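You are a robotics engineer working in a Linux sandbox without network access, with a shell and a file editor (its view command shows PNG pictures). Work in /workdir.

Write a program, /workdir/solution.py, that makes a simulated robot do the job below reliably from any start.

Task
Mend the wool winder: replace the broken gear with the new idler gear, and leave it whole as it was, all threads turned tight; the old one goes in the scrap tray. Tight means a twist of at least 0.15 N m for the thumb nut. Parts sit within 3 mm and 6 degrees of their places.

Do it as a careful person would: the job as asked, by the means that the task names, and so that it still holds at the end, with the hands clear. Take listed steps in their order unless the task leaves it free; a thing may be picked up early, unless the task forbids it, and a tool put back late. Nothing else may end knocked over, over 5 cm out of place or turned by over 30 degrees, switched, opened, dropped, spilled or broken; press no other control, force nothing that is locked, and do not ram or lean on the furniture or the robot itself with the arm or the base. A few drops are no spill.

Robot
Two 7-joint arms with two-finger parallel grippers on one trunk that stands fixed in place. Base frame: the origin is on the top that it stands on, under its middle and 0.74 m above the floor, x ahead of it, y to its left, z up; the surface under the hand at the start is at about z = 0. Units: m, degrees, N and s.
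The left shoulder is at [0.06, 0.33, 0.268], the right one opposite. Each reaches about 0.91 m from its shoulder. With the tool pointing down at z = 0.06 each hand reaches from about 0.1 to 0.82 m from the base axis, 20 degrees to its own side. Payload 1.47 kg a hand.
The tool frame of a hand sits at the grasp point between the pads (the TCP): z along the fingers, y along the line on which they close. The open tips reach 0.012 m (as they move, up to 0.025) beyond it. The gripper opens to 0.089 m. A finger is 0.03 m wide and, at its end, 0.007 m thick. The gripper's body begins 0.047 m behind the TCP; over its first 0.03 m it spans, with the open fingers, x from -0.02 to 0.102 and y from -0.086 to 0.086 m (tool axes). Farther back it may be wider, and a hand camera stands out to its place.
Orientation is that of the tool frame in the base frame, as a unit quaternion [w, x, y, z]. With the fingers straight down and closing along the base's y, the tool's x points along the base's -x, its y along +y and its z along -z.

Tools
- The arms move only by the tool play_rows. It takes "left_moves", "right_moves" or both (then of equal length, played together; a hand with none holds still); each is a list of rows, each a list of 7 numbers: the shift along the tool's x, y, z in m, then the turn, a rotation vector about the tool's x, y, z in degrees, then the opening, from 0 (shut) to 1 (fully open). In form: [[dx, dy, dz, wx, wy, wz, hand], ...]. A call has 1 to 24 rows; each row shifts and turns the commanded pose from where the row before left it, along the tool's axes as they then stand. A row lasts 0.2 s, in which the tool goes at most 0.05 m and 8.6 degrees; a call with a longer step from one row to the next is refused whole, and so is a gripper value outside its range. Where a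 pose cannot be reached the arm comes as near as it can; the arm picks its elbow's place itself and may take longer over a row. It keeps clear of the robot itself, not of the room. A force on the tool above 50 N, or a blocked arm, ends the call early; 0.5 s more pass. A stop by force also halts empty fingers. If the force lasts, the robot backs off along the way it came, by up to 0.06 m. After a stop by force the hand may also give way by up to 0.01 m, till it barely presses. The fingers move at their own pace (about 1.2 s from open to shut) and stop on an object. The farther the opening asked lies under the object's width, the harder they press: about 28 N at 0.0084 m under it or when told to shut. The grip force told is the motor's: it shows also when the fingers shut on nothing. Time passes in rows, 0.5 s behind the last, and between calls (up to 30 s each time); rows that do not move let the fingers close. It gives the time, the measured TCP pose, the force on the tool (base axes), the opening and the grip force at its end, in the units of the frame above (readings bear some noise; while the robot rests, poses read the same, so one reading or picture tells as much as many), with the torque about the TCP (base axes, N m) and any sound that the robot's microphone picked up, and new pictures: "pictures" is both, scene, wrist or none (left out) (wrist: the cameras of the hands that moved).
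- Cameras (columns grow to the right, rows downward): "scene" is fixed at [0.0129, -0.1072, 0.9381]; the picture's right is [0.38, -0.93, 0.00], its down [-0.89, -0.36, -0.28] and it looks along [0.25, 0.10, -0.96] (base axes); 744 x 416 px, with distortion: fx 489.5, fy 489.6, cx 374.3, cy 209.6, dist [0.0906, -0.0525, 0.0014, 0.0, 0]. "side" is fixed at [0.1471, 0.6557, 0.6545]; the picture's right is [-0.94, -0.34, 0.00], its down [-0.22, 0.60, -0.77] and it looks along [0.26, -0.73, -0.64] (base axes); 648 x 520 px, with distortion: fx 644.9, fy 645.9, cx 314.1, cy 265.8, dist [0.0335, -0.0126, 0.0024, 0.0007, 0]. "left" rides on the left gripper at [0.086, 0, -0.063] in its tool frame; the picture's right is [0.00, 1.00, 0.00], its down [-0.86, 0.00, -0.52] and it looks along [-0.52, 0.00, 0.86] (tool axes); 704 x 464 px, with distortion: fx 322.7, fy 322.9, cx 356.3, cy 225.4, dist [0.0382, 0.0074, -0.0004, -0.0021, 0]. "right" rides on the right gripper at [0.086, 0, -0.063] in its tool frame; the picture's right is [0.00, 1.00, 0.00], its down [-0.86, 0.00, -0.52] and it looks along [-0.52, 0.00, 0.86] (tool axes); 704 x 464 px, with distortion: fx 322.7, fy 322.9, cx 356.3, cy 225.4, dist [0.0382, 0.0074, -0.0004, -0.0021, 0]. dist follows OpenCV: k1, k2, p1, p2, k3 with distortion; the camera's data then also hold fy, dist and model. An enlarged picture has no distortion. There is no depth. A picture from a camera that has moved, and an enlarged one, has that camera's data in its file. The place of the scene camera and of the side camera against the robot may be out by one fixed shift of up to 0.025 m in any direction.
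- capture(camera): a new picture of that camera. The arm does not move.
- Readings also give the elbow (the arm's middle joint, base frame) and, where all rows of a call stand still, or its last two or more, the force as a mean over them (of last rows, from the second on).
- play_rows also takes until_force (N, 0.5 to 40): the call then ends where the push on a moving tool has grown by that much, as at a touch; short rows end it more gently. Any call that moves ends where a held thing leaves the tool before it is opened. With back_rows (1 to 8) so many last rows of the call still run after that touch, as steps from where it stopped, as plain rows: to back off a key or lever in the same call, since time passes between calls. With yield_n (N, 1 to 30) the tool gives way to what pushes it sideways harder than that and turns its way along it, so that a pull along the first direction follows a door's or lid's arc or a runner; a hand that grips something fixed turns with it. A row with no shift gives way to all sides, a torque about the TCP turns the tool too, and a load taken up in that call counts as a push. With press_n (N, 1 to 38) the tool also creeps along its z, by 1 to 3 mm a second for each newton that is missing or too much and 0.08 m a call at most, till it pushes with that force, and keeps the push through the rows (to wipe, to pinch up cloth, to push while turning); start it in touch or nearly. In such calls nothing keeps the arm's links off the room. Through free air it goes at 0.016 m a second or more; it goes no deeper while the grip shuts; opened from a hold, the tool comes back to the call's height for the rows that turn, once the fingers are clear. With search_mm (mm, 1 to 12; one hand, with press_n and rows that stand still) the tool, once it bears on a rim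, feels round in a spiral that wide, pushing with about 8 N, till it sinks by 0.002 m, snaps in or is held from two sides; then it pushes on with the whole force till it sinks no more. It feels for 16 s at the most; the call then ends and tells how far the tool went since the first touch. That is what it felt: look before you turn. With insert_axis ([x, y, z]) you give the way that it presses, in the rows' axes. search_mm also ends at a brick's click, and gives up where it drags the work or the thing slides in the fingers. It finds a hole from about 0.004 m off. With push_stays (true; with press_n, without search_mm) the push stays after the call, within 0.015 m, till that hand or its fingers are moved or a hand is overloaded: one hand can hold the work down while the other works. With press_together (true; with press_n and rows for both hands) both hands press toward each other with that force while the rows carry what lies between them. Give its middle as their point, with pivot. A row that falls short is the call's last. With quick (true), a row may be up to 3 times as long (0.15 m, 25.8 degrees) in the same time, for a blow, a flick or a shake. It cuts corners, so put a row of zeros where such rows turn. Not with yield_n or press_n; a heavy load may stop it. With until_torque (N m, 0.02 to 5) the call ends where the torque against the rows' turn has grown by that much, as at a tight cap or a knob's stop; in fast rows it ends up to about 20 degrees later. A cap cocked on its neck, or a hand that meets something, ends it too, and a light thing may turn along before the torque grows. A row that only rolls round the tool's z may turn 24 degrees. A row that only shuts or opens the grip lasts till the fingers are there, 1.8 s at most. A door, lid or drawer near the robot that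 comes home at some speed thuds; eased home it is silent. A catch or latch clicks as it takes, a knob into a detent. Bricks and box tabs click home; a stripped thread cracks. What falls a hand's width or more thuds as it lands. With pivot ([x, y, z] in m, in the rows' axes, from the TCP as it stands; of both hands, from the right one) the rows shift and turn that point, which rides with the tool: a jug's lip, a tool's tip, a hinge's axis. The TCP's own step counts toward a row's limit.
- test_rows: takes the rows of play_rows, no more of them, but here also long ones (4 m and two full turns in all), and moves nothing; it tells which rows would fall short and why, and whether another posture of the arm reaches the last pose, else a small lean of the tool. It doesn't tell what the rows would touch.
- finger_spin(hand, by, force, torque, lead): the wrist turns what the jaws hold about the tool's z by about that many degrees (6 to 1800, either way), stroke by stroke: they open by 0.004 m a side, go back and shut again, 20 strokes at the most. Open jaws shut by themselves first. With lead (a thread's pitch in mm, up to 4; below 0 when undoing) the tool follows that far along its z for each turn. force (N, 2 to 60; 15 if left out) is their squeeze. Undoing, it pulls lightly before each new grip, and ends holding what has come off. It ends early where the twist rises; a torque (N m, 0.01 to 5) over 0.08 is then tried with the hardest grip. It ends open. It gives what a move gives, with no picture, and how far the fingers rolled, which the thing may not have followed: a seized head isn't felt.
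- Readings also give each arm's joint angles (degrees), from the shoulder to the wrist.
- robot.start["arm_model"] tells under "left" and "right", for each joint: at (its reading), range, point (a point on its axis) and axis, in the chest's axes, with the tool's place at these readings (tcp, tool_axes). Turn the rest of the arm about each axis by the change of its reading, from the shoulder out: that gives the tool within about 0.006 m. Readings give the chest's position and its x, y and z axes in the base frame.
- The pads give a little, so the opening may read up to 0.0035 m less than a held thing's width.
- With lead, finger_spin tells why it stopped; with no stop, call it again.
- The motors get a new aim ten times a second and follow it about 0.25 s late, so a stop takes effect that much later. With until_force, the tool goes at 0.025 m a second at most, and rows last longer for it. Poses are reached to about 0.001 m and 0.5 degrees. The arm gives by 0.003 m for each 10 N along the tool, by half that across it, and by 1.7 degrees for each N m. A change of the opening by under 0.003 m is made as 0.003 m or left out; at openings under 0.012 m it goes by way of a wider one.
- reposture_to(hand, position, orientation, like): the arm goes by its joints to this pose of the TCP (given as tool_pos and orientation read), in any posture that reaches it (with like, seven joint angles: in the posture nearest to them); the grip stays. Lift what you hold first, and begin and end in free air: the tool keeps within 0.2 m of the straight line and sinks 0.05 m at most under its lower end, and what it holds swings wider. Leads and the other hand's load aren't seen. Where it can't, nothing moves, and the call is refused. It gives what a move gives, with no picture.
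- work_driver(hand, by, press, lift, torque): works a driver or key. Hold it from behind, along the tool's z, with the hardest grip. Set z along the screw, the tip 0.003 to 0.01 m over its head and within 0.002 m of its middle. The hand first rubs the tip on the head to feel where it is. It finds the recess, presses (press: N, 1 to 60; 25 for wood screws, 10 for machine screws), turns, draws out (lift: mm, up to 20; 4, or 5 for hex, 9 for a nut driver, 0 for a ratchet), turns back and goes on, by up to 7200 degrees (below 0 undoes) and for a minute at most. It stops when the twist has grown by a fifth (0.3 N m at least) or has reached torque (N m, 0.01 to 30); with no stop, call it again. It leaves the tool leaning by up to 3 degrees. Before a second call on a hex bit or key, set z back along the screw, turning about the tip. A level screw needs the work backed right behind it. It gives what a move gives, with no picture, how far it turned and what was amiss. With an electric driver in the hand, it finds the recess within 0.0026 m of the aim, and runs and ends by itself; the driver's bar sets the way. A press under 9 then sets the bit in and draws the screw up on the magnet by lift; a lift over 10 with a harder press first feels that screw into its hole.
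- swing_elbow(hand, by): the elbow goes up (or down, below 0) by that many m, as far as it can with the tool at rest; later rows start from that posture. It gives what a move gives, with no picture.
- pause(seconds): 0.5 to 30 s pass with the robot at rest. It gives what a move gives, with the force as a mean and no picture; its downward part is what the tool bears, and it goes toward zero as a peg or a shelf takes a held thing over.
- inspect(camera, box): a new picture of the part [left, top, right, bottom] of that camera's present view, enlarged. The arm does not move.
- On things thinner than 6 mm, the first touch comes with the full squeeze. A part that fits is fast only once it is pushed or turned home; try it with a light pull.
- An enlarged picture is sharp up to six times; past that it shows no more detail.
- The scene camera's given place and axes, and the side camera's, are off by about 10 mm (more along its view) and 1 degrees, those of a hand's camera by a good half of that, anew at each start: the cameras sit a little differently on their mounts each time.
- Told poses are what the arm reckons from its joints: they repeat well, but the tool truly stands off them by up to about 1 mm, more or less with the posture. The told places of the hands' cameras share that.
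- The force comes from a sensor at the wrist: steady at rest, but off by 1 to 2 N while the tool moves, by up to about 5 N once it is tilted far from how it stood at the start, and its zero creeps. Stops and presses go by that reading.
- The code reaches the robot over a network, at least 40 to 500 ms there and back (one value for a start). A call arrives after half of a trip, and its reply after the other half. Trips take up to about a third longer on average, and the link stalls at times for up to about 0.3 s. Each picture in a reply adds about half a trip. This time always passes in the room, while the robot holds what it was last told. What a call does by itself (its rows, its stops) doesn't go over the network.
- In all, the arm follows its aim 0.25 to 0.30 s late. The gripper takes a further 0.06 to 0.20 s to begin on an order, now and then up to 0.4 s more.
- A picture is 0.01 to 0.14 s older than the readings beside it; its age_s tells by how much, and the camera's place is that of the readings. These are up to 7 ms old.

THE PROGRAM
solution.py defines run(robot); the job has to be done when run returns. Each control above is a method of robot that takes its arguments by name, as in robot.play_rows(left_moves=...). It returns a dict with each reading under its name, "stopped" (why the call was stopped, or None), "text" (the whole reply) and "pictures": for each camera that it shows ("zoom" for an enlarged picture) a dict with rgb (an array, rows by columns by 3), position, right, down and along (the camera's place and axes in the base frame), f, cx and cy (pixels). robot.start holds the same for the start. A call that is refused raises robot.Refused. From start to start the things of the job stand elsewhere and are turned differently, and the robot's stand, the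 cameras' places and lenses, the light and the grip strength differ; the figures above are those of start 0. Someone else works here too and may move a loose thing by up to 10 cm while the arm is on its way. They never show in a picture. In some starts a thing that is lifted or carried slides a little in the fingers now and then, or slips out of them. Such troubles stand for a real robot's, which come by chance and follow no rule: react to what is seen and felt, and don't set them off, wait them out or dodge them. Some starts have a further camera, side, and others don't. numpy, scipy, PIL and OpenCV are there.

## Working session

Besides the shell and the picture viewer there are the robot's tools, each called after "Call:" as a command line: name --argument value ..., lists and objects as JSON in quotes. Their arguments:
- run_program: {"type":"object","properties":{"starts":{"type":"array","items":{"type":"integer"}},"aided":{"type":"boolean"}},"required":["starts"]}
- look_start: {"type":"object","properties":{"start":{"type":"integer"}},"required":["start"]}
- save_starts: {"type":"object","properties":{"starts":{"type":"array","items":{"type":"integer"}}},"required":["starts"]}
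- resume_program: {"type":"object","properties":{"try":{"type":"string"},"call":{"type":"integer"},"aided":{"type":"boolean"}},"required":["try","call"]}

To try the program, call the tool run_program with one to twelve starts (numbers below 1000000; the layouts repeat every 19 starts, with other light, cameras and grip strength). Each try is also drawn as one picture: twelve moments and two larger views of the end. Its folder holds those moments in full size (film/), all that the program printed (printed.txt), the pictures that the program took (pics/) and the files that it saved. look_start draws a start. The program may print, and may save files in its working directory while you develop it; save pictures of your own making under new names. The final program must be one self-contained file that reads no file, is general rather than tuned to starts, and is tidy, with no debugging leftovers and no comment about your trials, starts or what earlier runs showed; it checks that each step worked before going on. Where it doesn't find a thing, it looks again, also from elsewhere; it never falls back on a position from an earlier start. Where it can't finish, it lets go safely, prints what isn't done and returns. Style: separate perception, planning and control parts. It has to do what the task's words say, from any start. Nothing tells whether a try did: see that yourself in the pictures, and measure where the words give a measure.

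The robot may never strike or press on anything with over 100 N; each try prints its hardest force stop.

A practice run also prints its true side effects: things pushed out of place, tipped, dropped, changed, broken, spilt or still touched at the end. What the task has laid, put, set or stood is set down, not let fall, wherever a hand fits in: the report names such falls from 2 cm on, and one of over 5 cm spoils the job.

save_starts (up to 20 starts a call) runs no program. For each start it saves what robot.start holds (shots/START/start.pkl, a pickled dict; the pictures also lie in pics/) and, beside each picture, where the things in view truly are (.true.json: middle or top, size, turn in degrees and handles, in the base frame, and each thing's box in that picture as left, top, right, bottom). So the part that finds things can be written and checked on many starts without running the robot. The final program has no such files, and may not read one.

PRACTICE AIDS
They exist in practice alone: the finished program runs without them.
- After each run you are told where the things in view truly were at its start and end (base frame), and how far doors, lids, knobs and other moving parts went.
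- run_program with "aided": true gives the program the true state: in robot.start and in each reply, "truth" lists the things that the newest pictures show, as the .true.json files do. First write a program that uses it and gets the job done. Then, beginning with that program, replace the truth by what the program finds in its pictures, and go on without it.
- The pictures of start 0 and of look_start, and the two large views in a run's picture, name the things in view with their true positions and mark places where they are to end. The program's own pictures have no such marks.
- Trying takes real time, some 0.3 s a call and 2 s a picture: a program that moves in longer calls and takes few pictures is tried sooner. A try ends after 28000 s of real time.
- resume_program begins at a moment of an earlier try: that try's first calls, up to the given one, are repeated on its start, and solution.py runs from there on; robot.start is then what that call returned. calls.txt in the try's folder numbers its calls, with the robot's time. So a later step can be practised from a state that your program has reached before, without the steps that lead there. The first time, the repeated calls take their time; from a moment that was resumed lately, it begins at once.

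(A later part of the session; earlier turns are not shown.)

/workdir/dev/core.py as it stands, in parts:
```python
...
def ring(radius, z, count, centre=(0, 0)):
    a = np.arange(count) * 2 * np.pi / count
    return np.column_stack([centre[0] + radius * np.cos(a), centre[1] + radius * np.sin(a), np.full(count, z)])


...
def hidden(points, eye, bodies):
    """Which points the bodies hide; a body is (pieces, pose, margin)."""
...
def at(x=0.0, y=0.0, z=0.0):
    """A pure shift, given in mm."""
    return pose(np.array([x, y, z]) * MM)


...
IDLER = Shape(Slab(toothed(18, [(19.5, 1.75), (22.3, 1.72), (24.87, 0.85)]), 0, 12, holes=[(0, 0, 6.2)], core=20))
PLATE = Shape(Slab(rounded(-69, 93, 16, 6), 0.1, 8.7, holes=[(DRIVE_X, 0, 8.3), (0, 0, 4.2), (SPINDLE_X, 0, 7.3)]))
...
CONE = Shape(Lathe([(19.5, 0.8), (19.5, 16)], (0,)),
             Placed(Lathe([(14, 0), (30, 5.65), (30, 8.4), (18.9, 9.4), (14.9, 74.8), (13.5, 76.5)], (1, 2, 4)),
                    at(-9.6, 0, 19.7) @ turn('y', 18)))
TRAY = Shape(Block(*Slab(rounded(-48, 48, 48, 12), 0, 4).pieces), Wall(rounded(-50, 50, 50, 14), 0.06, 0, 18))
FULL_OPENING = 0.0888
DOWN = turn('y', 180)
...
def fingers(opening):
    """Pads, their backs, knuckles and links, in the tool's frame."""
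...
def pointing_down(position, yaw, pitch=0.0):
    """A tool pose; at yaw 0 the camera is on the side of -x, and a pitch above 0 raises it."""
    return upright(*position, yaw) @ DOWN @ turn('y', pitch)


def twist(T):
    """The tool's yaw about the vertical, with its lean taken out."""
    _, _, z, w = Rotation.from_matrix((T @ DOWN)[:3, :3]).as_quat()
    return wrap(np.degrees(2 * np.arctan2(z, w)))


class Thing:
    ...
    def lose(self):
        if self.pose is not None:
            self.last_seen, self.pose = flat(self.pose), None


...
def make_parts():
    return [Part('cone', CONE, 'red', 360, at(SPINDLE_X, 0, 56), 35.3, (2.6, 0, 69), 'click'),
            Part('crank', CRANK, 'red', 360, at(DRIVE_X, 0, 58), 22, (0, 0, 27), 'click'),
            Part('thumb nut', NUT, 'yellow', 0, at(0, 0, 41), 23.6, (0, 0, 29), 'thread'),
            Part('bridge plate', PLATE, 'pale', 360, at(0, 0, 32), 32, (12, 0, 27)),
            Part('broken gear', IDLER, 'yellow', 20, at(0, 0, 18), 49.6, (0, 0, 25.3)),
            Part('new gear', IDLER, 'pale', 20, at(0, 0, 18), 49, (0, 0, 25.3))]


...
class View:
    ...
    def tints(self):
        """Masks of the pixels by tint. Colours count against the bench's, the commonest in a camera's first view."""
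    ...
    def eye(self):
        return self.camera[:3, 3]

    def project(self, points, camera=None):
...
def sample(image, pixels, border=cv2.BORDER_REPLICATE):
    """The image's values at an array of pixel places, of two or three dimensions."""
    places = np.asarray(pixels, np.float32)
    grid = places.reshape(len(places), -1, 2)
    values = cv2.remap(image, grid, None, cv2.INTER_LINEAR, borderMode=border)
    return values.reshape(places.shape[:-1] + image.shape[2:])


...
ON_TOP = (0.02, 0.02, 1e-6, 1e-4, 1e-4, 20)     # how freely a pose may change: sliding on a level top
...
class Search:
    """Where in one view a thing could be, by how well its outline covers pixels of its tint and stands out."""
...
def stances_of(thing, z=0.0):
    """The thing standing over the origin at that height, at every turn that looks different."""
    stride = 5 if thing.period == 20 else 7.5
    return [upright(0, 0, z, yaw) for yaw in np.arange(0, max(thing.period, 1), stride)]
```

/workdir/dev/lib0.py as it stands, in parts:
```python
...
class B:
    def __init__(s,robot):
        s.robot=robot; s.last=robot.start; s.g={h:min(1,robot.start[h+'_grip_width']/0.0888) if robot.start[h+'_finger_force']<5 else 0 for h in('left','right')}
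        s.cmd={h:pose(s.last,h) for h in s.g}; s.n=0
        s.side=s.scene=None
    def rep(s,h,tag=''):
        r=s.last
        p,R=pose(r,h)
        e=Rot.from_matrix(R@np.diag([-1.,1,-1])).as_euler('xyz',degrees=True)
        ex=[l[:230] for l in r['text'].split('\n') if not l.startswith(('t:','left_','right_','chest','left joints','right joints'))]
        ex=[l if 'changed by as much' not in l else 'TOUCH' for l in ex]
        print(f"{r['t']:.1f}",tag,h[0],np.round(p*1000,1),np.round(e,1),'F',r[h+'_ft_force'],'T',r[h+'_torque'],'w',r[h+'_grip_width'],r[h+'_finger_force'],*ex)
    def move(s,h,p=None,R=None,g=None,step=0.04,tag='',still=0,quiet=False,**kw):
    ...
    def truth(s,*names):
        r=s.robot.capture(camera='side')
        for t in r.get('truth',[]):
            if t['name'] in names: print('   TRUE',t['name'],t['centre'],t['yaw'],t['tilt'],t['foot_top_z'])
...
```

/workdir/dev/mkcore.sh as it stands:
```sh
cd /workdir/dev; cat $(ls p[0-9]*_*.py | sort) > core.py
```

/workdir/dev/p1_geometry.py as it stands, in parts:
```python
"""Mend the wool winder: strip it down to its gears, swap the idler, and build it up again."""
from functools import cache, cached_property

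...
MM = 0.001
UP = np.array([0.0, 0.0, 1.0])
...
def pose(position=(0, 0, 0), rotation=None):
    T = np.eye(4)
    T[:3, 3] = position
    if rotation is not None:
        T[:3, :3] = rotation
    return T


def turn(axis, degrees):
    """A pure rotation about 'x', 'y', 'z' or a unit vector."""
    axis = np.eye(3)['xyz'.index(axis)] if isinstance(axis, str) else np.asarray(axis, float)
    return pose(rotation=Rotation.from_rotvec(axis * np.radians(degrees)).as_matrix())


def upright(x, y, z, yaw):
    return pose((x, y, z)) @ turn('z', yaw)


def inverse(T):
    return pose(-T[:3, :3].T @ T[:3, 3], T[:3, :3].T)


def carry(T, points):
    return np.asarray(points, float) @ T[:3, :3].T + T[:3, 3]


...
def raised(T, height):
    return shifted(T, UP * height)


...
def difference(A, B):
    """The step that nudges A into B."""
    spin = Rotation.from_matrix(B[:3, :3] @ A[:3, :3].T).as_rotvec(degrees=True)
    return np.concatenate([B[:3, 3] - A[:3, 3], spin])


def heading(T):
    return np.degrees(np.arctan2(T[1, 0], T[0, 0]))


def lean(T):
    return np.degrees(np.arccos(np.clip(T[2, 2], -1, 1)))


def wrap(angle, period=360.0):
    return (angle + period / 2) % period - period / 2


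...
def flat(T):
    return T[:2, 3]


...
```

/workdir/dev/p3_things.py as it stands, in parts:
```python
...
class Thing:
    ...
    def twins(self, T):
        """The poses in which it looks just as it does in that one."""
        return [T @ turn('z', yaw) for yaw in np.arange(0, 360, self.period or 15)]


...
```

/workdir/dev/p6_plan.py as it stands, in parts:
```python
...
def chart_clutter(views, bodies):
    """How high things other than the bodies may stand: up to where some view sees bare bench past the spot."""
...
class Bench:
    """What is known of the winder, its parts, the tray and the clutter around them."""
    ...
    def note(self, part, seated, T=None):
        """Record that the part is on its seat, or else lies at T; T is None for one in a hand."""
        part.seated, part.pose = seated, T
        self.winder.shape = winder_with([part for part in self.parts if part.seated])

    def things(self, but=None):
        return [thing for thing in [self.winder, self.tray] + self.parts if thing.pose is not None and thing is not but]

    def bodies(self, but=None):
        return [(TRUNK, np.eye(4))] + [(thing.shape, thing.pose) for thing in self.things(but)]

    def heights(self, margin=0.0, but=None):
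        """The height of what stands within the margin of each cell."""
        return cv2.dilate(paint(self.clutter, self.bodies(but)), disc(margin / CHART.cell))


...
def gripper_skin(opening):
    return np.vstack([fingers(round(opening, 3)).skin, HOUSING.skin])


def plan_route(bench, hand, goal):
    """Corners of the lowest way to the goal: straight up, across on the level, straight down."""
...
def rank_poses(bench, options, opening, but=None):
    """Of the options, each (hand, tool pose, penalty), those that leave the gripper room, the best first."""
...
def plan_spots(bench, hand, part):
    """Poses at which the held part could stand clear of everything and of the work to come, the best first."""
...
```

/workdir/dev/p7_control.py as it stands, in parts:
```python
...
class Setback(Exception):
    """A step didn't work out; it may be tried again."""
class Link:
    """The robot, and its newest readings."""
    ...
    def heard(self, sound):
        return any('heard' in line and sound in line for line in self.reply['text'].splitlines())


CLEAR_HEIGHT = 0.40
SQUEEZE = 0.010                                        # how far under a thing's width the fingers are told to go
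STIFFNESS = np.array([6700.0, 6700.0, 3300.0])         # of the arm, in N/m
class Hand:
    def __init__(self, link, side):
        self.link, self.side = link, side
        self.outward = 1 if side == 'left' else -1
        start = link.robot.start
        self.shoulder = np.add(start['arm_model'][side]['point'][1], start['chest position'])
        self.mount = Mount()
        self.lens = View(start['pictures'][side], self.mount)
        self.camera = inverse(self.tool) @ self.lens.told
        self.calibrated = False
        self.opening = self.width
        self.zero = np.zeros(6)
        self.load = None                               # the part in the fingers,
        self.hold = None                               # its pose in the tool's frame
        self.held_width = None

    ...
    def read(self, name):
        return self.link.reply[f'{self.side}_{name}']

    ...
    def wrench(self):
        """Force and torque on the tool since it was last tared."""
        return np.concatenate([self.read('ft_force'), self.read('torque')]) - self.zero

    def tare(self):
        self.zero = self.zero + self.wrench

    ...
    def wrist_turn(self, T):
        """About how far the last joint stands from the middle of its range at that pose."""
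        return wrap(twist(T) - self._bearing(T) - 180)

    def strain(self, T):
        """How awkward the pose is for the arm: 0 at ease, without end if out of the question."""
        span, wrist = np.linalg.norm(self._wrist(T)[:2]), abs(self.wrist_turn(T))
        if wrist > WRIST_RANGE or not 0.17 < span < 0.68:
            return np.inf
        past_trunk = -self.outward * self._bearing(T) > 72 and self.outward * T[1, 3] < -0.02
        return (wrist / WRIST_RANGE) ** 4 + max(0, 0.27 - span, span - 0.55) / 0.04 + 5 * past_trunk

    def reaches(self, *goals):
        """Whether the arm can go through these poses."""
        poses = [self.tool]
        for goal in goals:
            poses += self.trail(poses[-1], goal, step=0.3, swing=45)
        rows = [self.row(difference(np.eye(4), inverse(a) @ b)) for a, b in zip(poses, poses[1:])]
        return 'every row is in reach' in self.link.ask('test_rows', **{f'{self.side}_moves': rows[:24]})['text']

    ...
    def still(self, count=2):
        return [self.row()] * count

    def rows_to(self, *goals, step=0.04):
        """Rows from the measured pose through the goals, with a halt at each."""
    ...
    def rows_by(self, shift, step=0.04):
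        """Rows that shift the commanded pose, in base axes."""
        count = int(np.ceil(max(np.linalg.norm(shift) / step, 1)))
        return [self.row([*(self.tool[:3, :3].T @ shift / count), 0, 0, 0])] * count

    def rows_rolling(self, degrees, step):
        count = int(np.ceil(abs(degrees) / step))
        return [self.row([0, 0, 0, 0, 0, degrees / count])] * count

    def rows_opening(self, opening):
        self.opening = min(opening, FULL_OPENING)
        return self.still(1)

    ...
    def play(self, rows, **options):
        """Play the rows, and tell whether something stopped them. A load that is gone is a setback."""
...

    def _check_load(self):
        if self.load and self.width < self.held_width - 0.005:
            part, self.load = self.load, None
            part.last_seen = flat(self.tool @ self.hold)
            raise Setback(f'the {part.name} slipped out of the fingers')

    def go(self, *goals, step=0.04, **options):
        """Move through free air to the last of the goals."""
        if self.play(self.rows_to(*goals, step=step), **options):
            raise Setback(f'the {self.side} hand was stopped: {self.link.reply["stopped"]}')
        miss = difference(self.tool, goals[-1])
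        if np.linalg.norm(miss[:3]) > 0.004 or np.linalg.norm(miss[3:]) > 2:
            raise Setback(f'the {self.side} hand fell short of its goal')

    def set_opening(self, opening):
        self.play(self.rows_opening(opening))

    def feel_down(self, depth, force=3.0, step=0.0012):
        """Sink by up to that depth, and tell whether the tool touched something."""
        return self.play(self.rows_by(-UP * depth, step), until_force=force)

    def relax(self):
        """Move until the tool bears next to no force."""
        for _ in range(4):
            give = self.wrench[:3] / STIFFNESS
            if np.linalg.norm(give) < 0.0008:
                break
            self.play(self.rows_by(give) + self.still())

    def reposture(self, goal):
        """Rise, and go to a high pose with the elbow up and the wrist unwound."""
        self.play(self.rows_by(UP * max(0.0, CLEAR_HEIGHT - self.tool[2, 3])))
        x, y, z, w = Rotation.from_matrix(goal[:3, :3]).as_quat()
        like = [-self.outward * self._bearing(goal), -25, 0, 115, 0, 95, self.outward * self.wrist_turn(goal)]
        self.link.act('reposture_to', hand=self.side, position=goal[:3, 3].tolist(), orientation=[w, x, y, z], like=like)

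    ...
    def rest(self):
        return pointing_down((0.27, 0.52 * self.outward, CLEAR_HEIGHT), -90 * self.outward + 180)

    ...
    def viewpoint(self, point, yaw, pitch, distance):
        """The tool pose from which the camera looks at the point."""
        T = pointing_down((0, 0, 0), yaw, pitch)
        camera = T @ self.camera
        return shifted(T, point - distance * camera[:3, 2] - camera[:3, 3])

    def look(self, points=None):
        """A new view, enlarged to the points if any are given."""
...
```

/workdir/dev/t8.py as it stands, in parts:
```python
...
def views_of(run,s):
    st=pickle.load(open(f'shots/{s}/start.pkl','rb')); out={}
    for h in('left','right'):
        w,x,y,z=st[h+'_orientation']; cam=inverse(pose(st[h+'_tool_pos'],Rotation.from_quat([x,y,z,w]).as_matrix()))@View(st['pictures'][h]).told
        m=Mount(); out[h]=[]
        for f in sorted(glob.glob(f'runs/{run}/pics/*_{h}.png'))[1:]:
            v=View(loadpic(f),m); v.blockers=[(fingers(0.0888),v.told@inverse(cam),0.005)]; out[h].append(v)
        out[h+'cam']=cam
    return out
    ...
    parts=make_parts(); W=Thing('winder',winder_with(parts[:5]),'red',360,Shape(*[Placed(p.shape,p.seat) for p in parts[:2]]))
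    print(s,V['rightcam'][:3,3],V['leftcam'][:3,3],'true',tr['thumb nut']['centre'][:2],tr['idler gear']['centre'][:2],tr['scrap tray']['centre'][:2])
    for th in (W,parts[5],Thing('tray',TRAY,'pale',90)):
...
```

```bash
cd /workdir/dev
sed -i 's/CLEAR_HEIGHT), -90 \* self.outward + 180)/CLEAR_HEIGHT), 180)/' p7_control.py
cat >> p5_find.py <<'E'


def tint_share(view, thing, T):
    """The share of the thing's surface in sight that has its tint."""
    points = carry(T, thing.tinted.skin)
    pixels = view.project(points)
    seen = view.inside(pixels) & ~hidden(points, view.eye, view.blockers)
    return float(sample(view.tints[thing.tint].astype(np.float32), pixels[seen]).mean()) if seen.any() else 0.0


def recognise(view, thing, guess, others, freedom=ON_TOP, reaches=NEAR, axes=np.eye(3)):
    """The thing's pose near the guess, or None if the view doesn't show it there."""
    turns = (0, 7, -7) if thing.period == 20 else (0,)
    fit = max((fit_shape([view], thing.shape, guess @ turn('z', yaw), freedom, reaches, others, axes=axes)
               for yaw in turns), key=lambda fit: fit.score)
    if fit.score < 0.5 or tint_share(view, thing, fit.pose) < 0.25:
        return None
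    return fit.pose if thing.period else fit.pose @ turn('z', -heading(inverse(guess) @ fit.pose))


def surroundings(thing, T, margin):
    """The corners of a box round the thing."""
    corners = carry(T, thing.shape.corners)
    return np.vstack([corners + margin * step for step in np.vstack([np.eye(3)[:2], -np.eye(3)[:2]])])
E
cat > p8_crew.py <<'E'


# ======================================================================================
# Control: the two hands as a crew that travels over the bench and looks for things
# ======================================================================================

LOOKOUTS = [(0.25, 0.0), (0.2, 0.18), (0.24, -0.28), (0.42, 0.14), (0.4, -0.2), (0.14, 0.08), (0.14, -0.12),
            (0.3, 0.34), (0.3, -0.42)]


class Crew:
    def __init__(self, robot, bench):
        self.link, self.bench = Link(robot), bench
        self.hands = [Hand(self.link, 'right'), Hand(self.link, 'left')]

    def holder(self, part):
        return next((hand for hand in self.hands if hand.load is part), None)

    def travel(self, hand, goal):
        """Take the hand to the goal, with the other one out of the way."""
        for other in self.hands:
            if other is not hand and distance(other.tool[:3, 3], other.rest[:3, 3]) > 0.02:
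                other.go(*plan_route(self.bench, other, other.rest))
        hand.go(*plan_route(self.bench, hand, goal))

    def overlook(self, hand, place, wrist=100, distance=0.46):
        """A wide view from high over the place."""
        point = np.array([*place, 0.0])
        yaw = -hand.outward * wrist - hand.wrist_turn(pointing_down(point, 0))
        self.travel(hand, hand.viewpoint(point, yaw, 22, distance))
        return hand.look()

    # ---- the first look round

    def survey(self):
        """Find the winder, the tray and the new gear, and chart the rest."""
        bench, (right, left) = self.bench, self.hands
        for hand in (left, right):
            hand.set_opening(FULL_OPENING)
        left.reposture(left.rest)
        right.reposture(pointing_down((0.33, -0.1, CLEAR_HEIGHT), -30))
        views = self._find_winder(right)
        views += self.calibrate(right)
        wanted = [bench.parts[-1], bench.tray]
        for count, place in enumerate(LOOKOUTS[1:]):
            if count >= 2 and all(thing.pose is not None for thing in wanted):
                break
            if right.strain(pointing_down((*place, 0.3), 180)) < 3:
                views.append(self.overlook(right, place))
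                for thing in wanted:
                    if thing.pose is None:
                        self.spot(right, thing, views[-1], place, 0.3)
        bench.clutter = chart_clutter(views, bench.bodies())

    def _find_winder(self, hand):
        winder, views = self.bench.winder, []
        for place in LOOKOUTS[:5]:
            view = self.overlook(hand, place)
            views.append(view)
            for _, guess in Search(view, winder, []).candidates(place, 0.3, stances_of(winder)):
                winder.pose = recognise(view, winder, guess, [], (0.02, 0.02, 0.01, 1, 1, 10), FAR)
                if winder.pose is not None:
                    winder.pose = upright(*flat(winder.pose), 0, heading(winder.pose))
                    return views
        raise Setback("the winder isn't in sight")

    def calibrate(self, hand):
        """Learn the true place of the hand's camera from views of the winder from all sides."""
        winder, views = self.bench.winder, []
        middle = carry(winder.pose, (0, 0, 0.04))
        for wrist, distance in ((125, 0.4), (35, 0.4), (-50, 0.4), (-125, 0.4)):
            yaw = -hand.outward * wrist - hand.wrist_turn(pointing_down(middle, 0))
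            self.travel(hand, hand.viewpoint(middle, yaw, 0, distance))
            views.append(hand.look())
        fit = fit_shape(views, winder.shape, winder.pose, ON_TOP, FAR + NEAR[2:], mount=hand.mount)
        if fit.score < 0.5:
            hand.mount.step = np.zeros(6)
            raise Setback(f"the {hand.side} camera's views of the winder don't agree")
        winder.pose, hand.calibrated = fit.pose, True
        return views

    # ---- finding one thing

    def measure(self, hand, thing, guess, reaches=NEAR):
        """Look closely whether the thing lies about there; its pose, or None."""
        view = hand.look(surroundings(thing, guess, 0.012))
        return recognise(view, thing, guess, self.bench.bodies(but=thing), reaches=reaches)

    def spot(self, hand, thing, view, place, span):
        """Search the view for the thing, within the span round the place; tell whether it is found."""
        search = Search(view, thing, self.bench.things(but=thing))
        for merit, guess in search.candidates(place, span, stances_of(thing)):
            thing.pose = self.measure(hand, thing, guess, FAR[2:]) if merit > 0.3 else None
            if thing.pose is not None:
                return True
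        return False

    def find(self, thing):
        """Look for a lost thing, first where it was last seen, then all over the bench."""
        near = LOOKOUTS[0] if thing.last_seen is None else thing.last_seen
        places = sorted(LOOKOUTS, key=lambda place: distance(place, near))
        for place, wrist in [(near, 100), (near, -60)] + [(place, 100) for place in places]:
            hand = min(self.hands, key=lambda hand: hand.strain(pointing_down((*place, 0.3), 180))
                       + 3 * (not hand.calibrated) + 5 * bool(hand.load))
            if not hand.calibrated:
                self.calibrate(hand)
            if self.spot(hand, thing, self.overlook(hand, place, wrist), place, 0.25):
                return
        raise Setback(f"the {thing.name} isn't in sight")

    def confirm(self, hand, thing):
        """Measure a loose thing anew from close by; tell whether it still lies where it was."""
        before = thing.pose
        thing.lose()
        thing.pose = self.measure(hand, thing, before)
        if thing.pose is None:
            self.spot(hand, thing, hand.look(), thing.last_seen, 0.13)
            return False
        return distance(flat(before), flat(thing.pose)) < 0.005

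    def sight_winder(self, hand, part):
        """The winder's pose as this hand sees it from where it is, and the view of the part's seat."""
        winder = self.bench.winder
        seat = winder.pose @ part.seat
        view = hand.look(np.vstack([surroundings(part, seat, 0.01), carry(seat, ring(0.062, 0, 8))]))
        others = [(hand.load.shape, hand.tool @ hand.hold)] if hand.load else []
        fit = fit_shape([view], winder.shape, winder.pose, (0.002, 0.002, 0.001, 0.1, 0.1, 0.4), NEAR[1:], others)
        if fit.score < 0.45:
            raise Setback("the winder doesn't look as it should")
        return fit.pose, view

    def sight_load(self, hand):
        """Measure how the held part sits in the fingers."""
        part, tool = hand.load, hand.tool
        view = hand.look(surroundings(part, tool @ hand.hold, 0.008))
        T = recognise(view, part, tool @ hand.hold, [], IN_FINGERS, axes=tool[:3, :3])
        if T is None:
            raise Setback(f"the {part.name} doesn't show in the fingers")
        hand.hold = inverse(tool) @ T
E
cat > p9_job.py <<'E'


# ======================================================================================
# The job
# ======================================================================================

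SPARE_OPENING = 0.016       # how much wider than a part the fingers are as they come down on it
STROKE = 90.0               # degrees that the nut is turned between two grips
PITCH = 0.001               # of the nut's thread
THREAD = 0.005              # how far the nut stands above its seat when its thread is about to take
TIGHT = 0.22                # N m
SHAFT_TOPS = 0.068
TRIES = 5


class Job:
    def __init__(self, robot):
        self.bench = Bench()
        self.crew = Crew(robot, self.bench)

    def steps(self):
        cone, crank, nut, plate, broken, new = self.bench.parts
        return ([('look over the bench', self.crew.survey)]
                + [(f'take off the {part.name}', partial(self.lay_aside, part)) for part in (cone, crank, nut, plate)]
                + [('put the broken gear in the scrap tray', partial(self.scrap, broken))]
                + [(f'fit the {part.name}', partial(self.fit, part)) for part in (new, plate, nut, crank, cone)]
                + [('take the hands away', self.withdraw)])

    def attempt(self, step):
        for tries_left in reversed(range(TRIES)):
            try:
                return step()
            except Setback as setback:
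                print(f'Setback: {setback}.')
                if not tries_left:
                    raise
                self.back_off()

    def back_off(self):
        for hand in self.crew.hands:
            if hand.tool[2, 3] < 0.16:
                if not hand.load:
                    hand.set_opening(max(hand.opening, hand.width + 0.008))
                hand.play(hand.rows_by(UP * 0.05) + hand.still(1), until_force=8)

    def withdraw(self):
        for hand in self.crew.hands:
            self.crew.travel(hand, hand.rest)

    # ---- taking hold and letting go

    def close_on(self, hand, part, T):
        """Shut the fingers on the part, which lies at T."""
        hand.tare()
        hand.set_opening(part.width - SQUEEZE)
        if not -0.005 < hand.width - part.width < 0.003:
            hand.set_opening(part.width + SPARE_OPENING)
            raise Setback(f"the fingers didn't close on the {part.name}")
        hand.take(part, T)

    def let_go(self, hand):
        part, hand.load = hand.load, None
        hand.set_opening(part.width + 0.009)
        hand.go(raised(hand.tool, HOVER))

    def come_down(self, hand, grasp):
        """Lower the open fingers from a hover round what they are to take."""
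        hand.go(raised(grasp, hand.tool[2, 3] - grasp[2, 3] - 0.01))
        hand.go(grasp, step=0.005, until_force=4)

    def pick_up(self, part):
        """Take a loose part with the hand that is best placed for it."""
        for _ in range(4):
            if part.pose is None:
                self.crew.find(part)
            opening = part.width + SPARE_OPENING
            options = [(hand, T @ part.grip, 0 if hand.calibrated else 1.5)
                       for hand in self.crew.hands for T in part.twins(part.pose)]
            hand, grasp = self.first_in_reach(rank_poses(self.bench, options, opening, but=part), f'the {part.name}')
            grip = inverse(part.pose) @ grasp
            if not hand.calibrated:
                self.crew.calibrate(hand)
            hand.set_opening(opening)
            self.crew.travel(hand, raised(grasp, HOVER))
            if self.crew.confirm(hand, part):
                break
        else:
            raise Setback(f"the {part.name} doesn't stay in one place")
        T = part.pose
        part.lose()
        self.come_down(hand, T @ grip)
        self.close_on(hand, part, T)
        hand.go(raised(hand.tool, 0.015), step=0.008)
        return hand

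    def first_in_reach(self, choices, what):
        for hand, T in choices[:8]:
            if hand.reaches(raised(T, 0.15), T):
                return hand, T
        raise Setback(f'no hand can get at {what}')

    def lower_onto(self, hand, T):
        """Set the held part down at T, from a hover over it, and let go."""
        part = hand.load
        self.crew.sight_load(hand)
        goal = T @ inverse(hand.hold)
        hand.go(raised(goal, 0.005), step=0.005, until_force=4)
        if not hand.feel_down(0.01, force=2.5) or abs(hand.tool[2, 3] - goal[2, 3]) > 0.003:
            raise Setback(f"the {part.name} didn't meet the surface where it should")
        self.bench.note(part, False, T)
        self.let_go(hand)

    def set_down(self, hand):
        """Stand the held part on a free spot of the bench."""
        part = hand.load
        spots = plan_spots(self.bench, hand, part)[:150]
        options = [(hand, T @ inverse(hand.hold), 0.02 * rank) for rank, T in enumerate(spots)]
        _, goal = self.first_in_reach(rank_poses(self.bench, options, part.width + SPARE_OPENING), 'a free spot')
        self.crew.travel(hand, raised(goal, 0.04))
        self.lower_onto(hand, goal @ hand.hold)

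    # ---- stripping the winder

    def take_off(self, part):
        """Take a part off its seat, and lift it clear of the shafts."""
        hand = self.crew.hands[0]
        hand.set_opening(part.width + SPARE_OPENING)
        self.crew.travel(hand, raised(self.bench.winder.pose @ part.seat @ part.grip, HOVER))
        seat = self.crew.sight_winder(hand, part)[0] @ part.seat
        self.come_down(hand, seat @ part.grip)
        if part.fixing == 'thread':
            seat = self.unscrew(hand, part, seat)
            hand.take(part, seat)
        else:
            self.close_on(hand, part, seat)
        self.bench.note(part, False)
        hand.go(raised(hand.tool, max(0.02, SHAFT_TOPS + 0.008 - seat[2, 3])), step=0.004)
        return hand

    def unscrew(self, hand, nut, seat):
        """Turn the nut back stroke by stroke until a light pull lifts it; gives its pose then."""
        for stroke in range(40):
            level = raised(seat, min(THREAD, stroke * STROKE / 360 * PITCH))
            hand.play(hand.rows_opening(nut.width + 0.01) + hand.rows_rolling(STROKE if stroke else STROKE / 2, 23)
                      + hand.still(2))
            hand.tare()
            hand.play(hand.rows_to(level @ nut.grip @ turn('z', STROKE / 2)) + hand.rows_opening(nut.width - SQUEEZE)
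                      + hand.rows_rolling(-STROKE, 23) + hand.rows_by(UP * 0.002) + hand.still(3))
            if hand.width < nut.width - 0.005:
                raise Setback("the fingers didn't close on the thumb nut")
            if hand.wrench[2] > -1.5 and stroke >= 8:
                return hand.tool @ inverse(nut.grip)
        raise Setback("the thumb nut doesn't come off")

    def take(self, part):
        return self.crew.holder(part) or (self.take_off(part) if part.seated else self.pick_up(part))

    def lay_aside(self, part):
        self.set_down(self.take(part))

    def scrap(self, gear):
        tray = self.bench.tray
        hand = self.take(gear)
        for _ in range(4):
            if tray.pose is None:
                self.crew.find(tray)
            options = [(hand, tray.pose @ at(0, 0, 4) @ turn('z', yaw) @ inverse(hand.hold), 0) for yaw in range(0, 360, 15)]
            _, goal = self.first_in_reach(rank_poses(self.bench, options, gear.width + 0.009), 'the scrap tray')
            inside = inverse(tray.pose) @ goal @ hand.hold
            self.crew.travel(hand, raised(goal, HOVER))
            if self.crew.confirm(hand, tray):
                return self.lower_onto(hand, tray.pose @ inside)
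        raise Setback("the scrap tray doesn't stay in one place")

    # ---- building it up again

    def seat_for(self, hand, winder):
        """Of the like poses of the held part on its seat, that which has the camera toward the crank's end."""
        def awkward(T):
            tool = T @ inverse(hand.hold)
            return max(15.0, abs(wrap(twist(tool) - heading(winder) - 180))) + 0.01 * abs(hand.wrist_turn(tool))
        return min(hand.load.twins(winder @ hand.load.seat), key=awkward)

    def fit(self, part):
        hand = self.take(part)
        seat = self.seat_for(hand, self.bench.winder.pose)
        rise = max(0.03, SHAFT_TOPS + 0.008 - seat[2, 3])
        self.crew.travel(hand, raised(seat @ inverse(hand.hold), rise))
        self.crew.sight_load(hand)
        seat = self.seat_for(hand, self.crew.sight_winder(hand, part)[0])
        goal = seat @ inverse(hand.hold)
        hand.go(raised(goal, rise - 0.003))
        hand.tare()
        stand_off = {'thread': THREAD, 'click': 0.001}.get(part.fixing, 0.0)
        if not hand.feel_down(rise - 0.003 - stand_off - 0.016, step=0.004):
            hand.feel_down(0.021)
        gap = hand.tool[2, 3] - goal[2, 3] - stand_off
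        if gap > 0.002:
            raise Setback(f'the {part.name} is stuck {gap / MM:.0f} mm above its seat')
        if part.fixing == 'click':
            self.click_on(hand)
        elif part.fixing == 'thread':
            self.screw_on(hand, part, seat)
        self.bench.note(part, True)
        hand.load = part
        self.let_go(hand)

    def click_on(self, hand):
        """Push the held part straight down until it snaps on."""
        for _ in range(12):
            hand.play(hand.rows_by(hand.wrench[:3] / STIFFNESS * [1, 1, 0] - UP * 0.0016) + hand.still(2))
            snapped = hand.link.heard('snap')
            if snapped or hand.wrench[2] > 34:
                break
        hand.relax()
        if not snapped:
            raise Setback(f"the {hand.load.name} didn't click on")

    def screw_on(self, hand, nut, seat):
        """Run the nut down stroke by stroke, and tighten it."""
        start = raised(seat, 0.002) @ nut.grip @ turn('z', -STROKE / 2)
        hand.load = None
        hand.play(hand.rows_by(-UP * 0.001) + hand.rows_rolling(STROKE / 2, 12))
        for stroke in range(40):
            hand.play(hand.rows_opening(nut.width + 0.01) + hand.rows_by(UP * 0.003) + hand.rows_rolling(-STROKE, 23)
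                      + hand.still(2))
            hand.tare()
            if hand.play(hand.rows_to(start) + hand.rows_opening(nut.width - SQUEEZE) + hand.rows_by(-UP * 0.001)
                         + hand.rows_rolling(STROKE, 5.7) + hand.still(2), until_torque=0.1):
                break
        else:
            raise Setback("the thumb nut's thread doesn't take")
        for _ in range(8):
            hand.play(hand.still(3))
            if hand.wrench[5] > TIGHT:
                break
            hand.play(hand.rows_rolling(2, 2))


def run(robot):
    job = Job(robot)
    steps = job.steps()
    for done, (name, step) in enumerate(steps):
        try:
            job.attempt(step)
        except Setback:
            print('Not done: ' + '; '.join(name for name, _ in steps[done:]) + '.')
            return
    print('The winder is mended.')
E
python3 - <<'E'
s=open('p1_geometry.py').read()
s=s.replace('import cache, cached_property','import cache, cached_property, partial')
open('p1_geometry.py','w').write(s)
s=open('p7_control.py').read()
s=s.replace('''    def _check_load(self):''','''    def take(self, part, T):
        """Note that the fingers have closed on the part, which lay at T; they bring it to their middle."""
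        self.load, self.held_width = part, self.width
        self.hold = inverse(self.tool) @ T
        self.hold[1, 3] -= carry(self.hold, part.grip[:3, 3])[1]

    def _check_load(self):''')
open('p7_control.py','w').write(s)
E
cat > harness.py <<'E'
"""dev only: logging wrapper"""
import sys,time,json,pickle,traceback,os
sys.path.insert(0,'/workdir/dev')
import numpy as np, core
from core import *
np.set_printoptions(suppress=True,precision=2,linewidth=200)
LOG=None
def log(*a):
    LOG.write(' '.join(str(x) for x in a)+'\n'); LOG.flush()
def fmt(T):
    e=Rotation.from_matrix(T[:3,:3]).as_euler('xyz',degrees=True)
    return '(%.2f %.2f %.2f | %.1f %.1f %.1f)'%(*(T[:3,3]*1000),*e)
class Proxy:
    def __init__(s,robot,n=0):
        s._r=robot; s.start=robot.start; s.Refused=robot.Refused; s.n=n; s.truth={}; s.job=None
    def __getattr__(s,name):
        if name.startswith('__'): raise AttributeError(name)
        f=getattr(s._r,name)
        def call(**kw):
            s.n+=1
            fr=sys._getframe(1); names=[]
            while fr and len(names)<9:
                n=fr.f_code.co_name
                if n not in('ask','act','play','attempt','run','main','<module>','w'): names.append(n)
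                if n=='attempt': break
                fr=fr.f_back
            where='/'.join(names[::-1])
            try: r=f(**kw)
            except s.Refused as e:
                log('#%d'%s.n,where,name,'REFUSED',e); raise
            for t in r.get('truth',[]) or []: s.truth[t['name']]=t
            if name in('capture','inspect'): log('#%d'%s.n,where,name,kw.get('camera'),kw.get('box','')); s.fresh={t['name'] for t in r.get('truth',[]) or []}; return r
            if name=='test_rows': log('#%d'%s.n,where,name,r['text'][:200].replace('\n',' ')); return r
            h='left' if 'left_moves' in kw or kw.get('hand')=='left' else 'right'
            w,x,y,z=r[h+'_orientation']; T=pose(r[h+'_tool_pos'],Rotation.from_quat([x,y,z,w]).as_matrix())@DOWN
            ex=[l[:260] for l in r['text'].split('\n') if not l.startswith(('t:','left_','right_','chest','left joints','right joints'))]
            ex=[l if 'changed by as much' not in l else 'TOUCH' for l in ex]
            z0=np.zeros(6)
            if s.job: z0=[k for k in s.job.crew.hands if k.side==h][0].zero
            j=r[h+'_joint angles']
            log('#%d'%s.n,'%.0fs'%r['t'],where,h[0],fmt(T),'F',np.round(r[h+'_ft_force']-z0[:3],1),'Tz %.3f'%(r[h+'_torque'][2]-z0[5]),'w %.1f/%.0f'%(r[h+'_grip_width']*1000,r[h+'_finger_force']),'j3 %.0f j7 %.0f'%(j[2],j[6]),*ex)
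            return r
        return call
NAMES={'cone':'winding cone','new gear':'idler gear','winder':'broken gear'}
def install(P):
    fs=core.fit_shape; rec=core.recognise; cand=core.Search.candidates; sw=core.Crew.sight_winder
    def fit_shape(views,shape,guess,*a,**k):
        f=fs(views,shape,guess,*a,**k); P.fits.append(f)
        if len(shape.pieces)>12 and shape is not TRAY and sys._getframe(1).f_code.co_name!='<genexpr>': log('    fit winder',fmt(f.pose),'score %.2f n %d'%(f.score,f.count),'mount',k['mount'].step*[1000,1000,1000,1,1,1] if k.get('mount') else '')
        return f
    def recognise(view,thing,guess,*a,**k):
        P.fits=[]; T=rec(view,thing,guess,*a,**k); f=max(P.fits,key=lambda f:f.score)
        t=P.truth.get(NAMES.get(thing.name,thing.name)); tr=''
        if t: tr='mid %s TRUE %s yaw %s tilt %s'%(carry(f.pose,thing.shape.middle)*1000,np.array(t['centre'])*1000,t['yaw'],t['tilt'])
        log('    rec',thing.name,'OK' if T is not None else 'NO',fmt(f.pose),'d',difference(guess,f.pose)*[1000,1000,1000,1,1,1],'score %.2f n %d tint %.2f'%(f.score,f.count,tint_share(view,thing,f.pose)),tr)
        return T
    def candidates(self,*a,**k):
        t=time.process_time(); c=cand(self,*a,**k); log('    cand',self.thing.name,[(round(m,2),*np.round(T[:3,3]*1000).astype(int).tolist(),round(heading(T)),round(lean(T))) for m,T in c],'%.1fs'%(time.process_time()-t)); return c
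    core.fit_shape=fit_shape; core.recognise=recognise; core.Search.candidates=candidates; P.fits=[]
def dump(job,name):
    link=job.crew.link; r=link.robot; link.robot=None; rep=link.reply; link.reply={k:v for k,v in rep.items() if k!='pictures'}
    pickle.dump(job,open(name,'wb')); link.robot=r; link.reply=rep
def chart(job,name):
    h=job.bench.heights(); im=cv2.applyColorMap(np.clip(np.sqrt(h/0.3)*255,0,255).astype(np.uint8),cv2.COLORMAP_JET); im[h==0]=255
    cv2.imwrite(name,im[::-1,::-1])
def main(robot,resume=None,stop=None,hook=None):
    global LOG
    LOG=open('log.txt','w'); first=0
    P=Proxy(robot); install(P)
    if resume:
        job=pickle.load(open(resume,'rb')); first=job.step_no; P.n=job.call_no; job.crew.link.robot=P
    else: job=Job(P)
    P.job=job
    core.print=lambda *a:(log('PRINT',*a),print('#%d'%P.n,*a))
    if hook: hook(job,P)
    steps=job.steps(); t0=time.time()
    for i,(name,step) in enumerate(steps):
        if i<first: continue
        if i==stop: break
        job.step_no=i; job.call_no=P.n; dump(job,'state%02d.pkl'%i); log('=== step',i,name,'call',P.n,'real %.0f cpu %.0f'%(time.time()-t0,time.process_time()))
        try: job.attempt(step)
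        except Setback: print('GAVE UP at',name); break
        except Exception: print(traceback.format_exc()[-900:]); log(traceback.format_exc()); break
        finally: chart(job,'chart%02d.png'%i)
    else: print('DONE',P.n,'calls')
    job.step_no=i; job.call_no=P.n; dump(job,'state_end.pkl')
E
sh mkcore.sh; cat > ../solution.py <<'E'
import sys; sys.path.insert(0,'/workdir/dev')
import harness
def run(robot): harness.main(robot)
E
python3 -c "
import time,core
from core import *
t=time.time(); print(len(gripper_skin(0.05)), len(CONE.skin), len(PLATE.skin),len(IDLER.skin), time.time()-t)
b=Bench(); t=time.time(); b.heights(0.009); print(time.time()-t)
"
```

```text
4982 2103 212 502 0.025342226028442383
0.0025730133056640625
```

Call:
run_program --starts '[0]' --aided true

```text
start 0: the program ran to its end; ended at 113 s after 66 calls; force stops 0; side effects: ww crank is still touched; picture: runs/018_start0/film.png
truly, at the start (base frame, m): drive gear middle [0.365, 0.045, 0.043], turned -90.0 degrees; spindle gear middle [0.365, -0.039, 0.042], turned -90.0 degrees; idler gear middle [0.249, 0.238, 0.006], turned 18.0 degrees; bridge plate middle [0.365, 0.009, 0.036], turned -90.0 degrees; thumb nut middle [0.365, -0.003, 0.048], turned -90.0 degrees; crank middle [0.365, 0.059, 0.077], turned -90.0 degrees; winding cone middle [0.365, -0.043, 0.104], turned -90.0 degrees; broken gear middle [0.365, -0.003, 0.024], turned -90.0 degrees; dish top [0.225, -0.19, 0.004], turned -75.0 degrees; wool winder leaflet middle [0.567, 0.053, 0.133], turned -104.0 degrees; finial middle [0.355, 0.34, 0.015], turned -180.0 degrees; scrap tray middle [0.225, -0.19, 0.009], turned -75.0 degrees; padded arm middle [0.272, 0.404, 0.007], turned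 -93.0 degrees; bust section middle [0.408, 0.45, 0.04], turned -100.0 degrees
truly, at the end (base frame, m): drive gear middle [0.365, 0.045, 0.043], turned -90.0 degrees; spindle gear middle [0.365, -0.039, 0.042], turned -90.0 degrees; idler gear middle [0.249, 0.238, 0.006], turned 18.0 degrees; bridge plate middle [0.365, 0.009, 0.036], turned -90.0 degrees; thumb nut middle [0.365, -0.003, 0.048], turned -90.0 degrees; crank middle [0.258, 0.08, 0.058], turned -90.0 degrees; winding cone middle [0.175, 0.002, 0.048], turned -90.0 degrees; broken gear middle [0.365, -0.003, 0.024], turned -90.0 degrees; dish top [0.225, -0.19, 0.004], turned -75.0 degrees; scrap tray middle [0.225, -0.19, 0.009], turned -75.0 degrees; finial middle [0.355, 0.34, 0.015], turned -180.0 degrees; wool winder leaflet middle [0.567, 0.053, 0.133], turned -104.0 degrees; padded arm middle [0.272, 0.404, 0.007], turned -93.0 degrees; padded arm middle [0.273, 0.484, 0.007], turned -86.0 degrees; bust section middle [0.408, 0.45, 0.04], turned -100.0 degrees; dress form foot middle [0.335, 0.6, 0.013], turned -90.0 degrees
#50 Setback: the crank doesn't show in the fingers.
#54 Setback: the crank doesn't show in the fingers.
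#58 Setback: the crank doesn't show in the fingers.
#62 Setback: the crank doesn't show in the fingers.
#66 Setback: the crank doesn't show in the fingers.
GAVE UP at take off the crank
```

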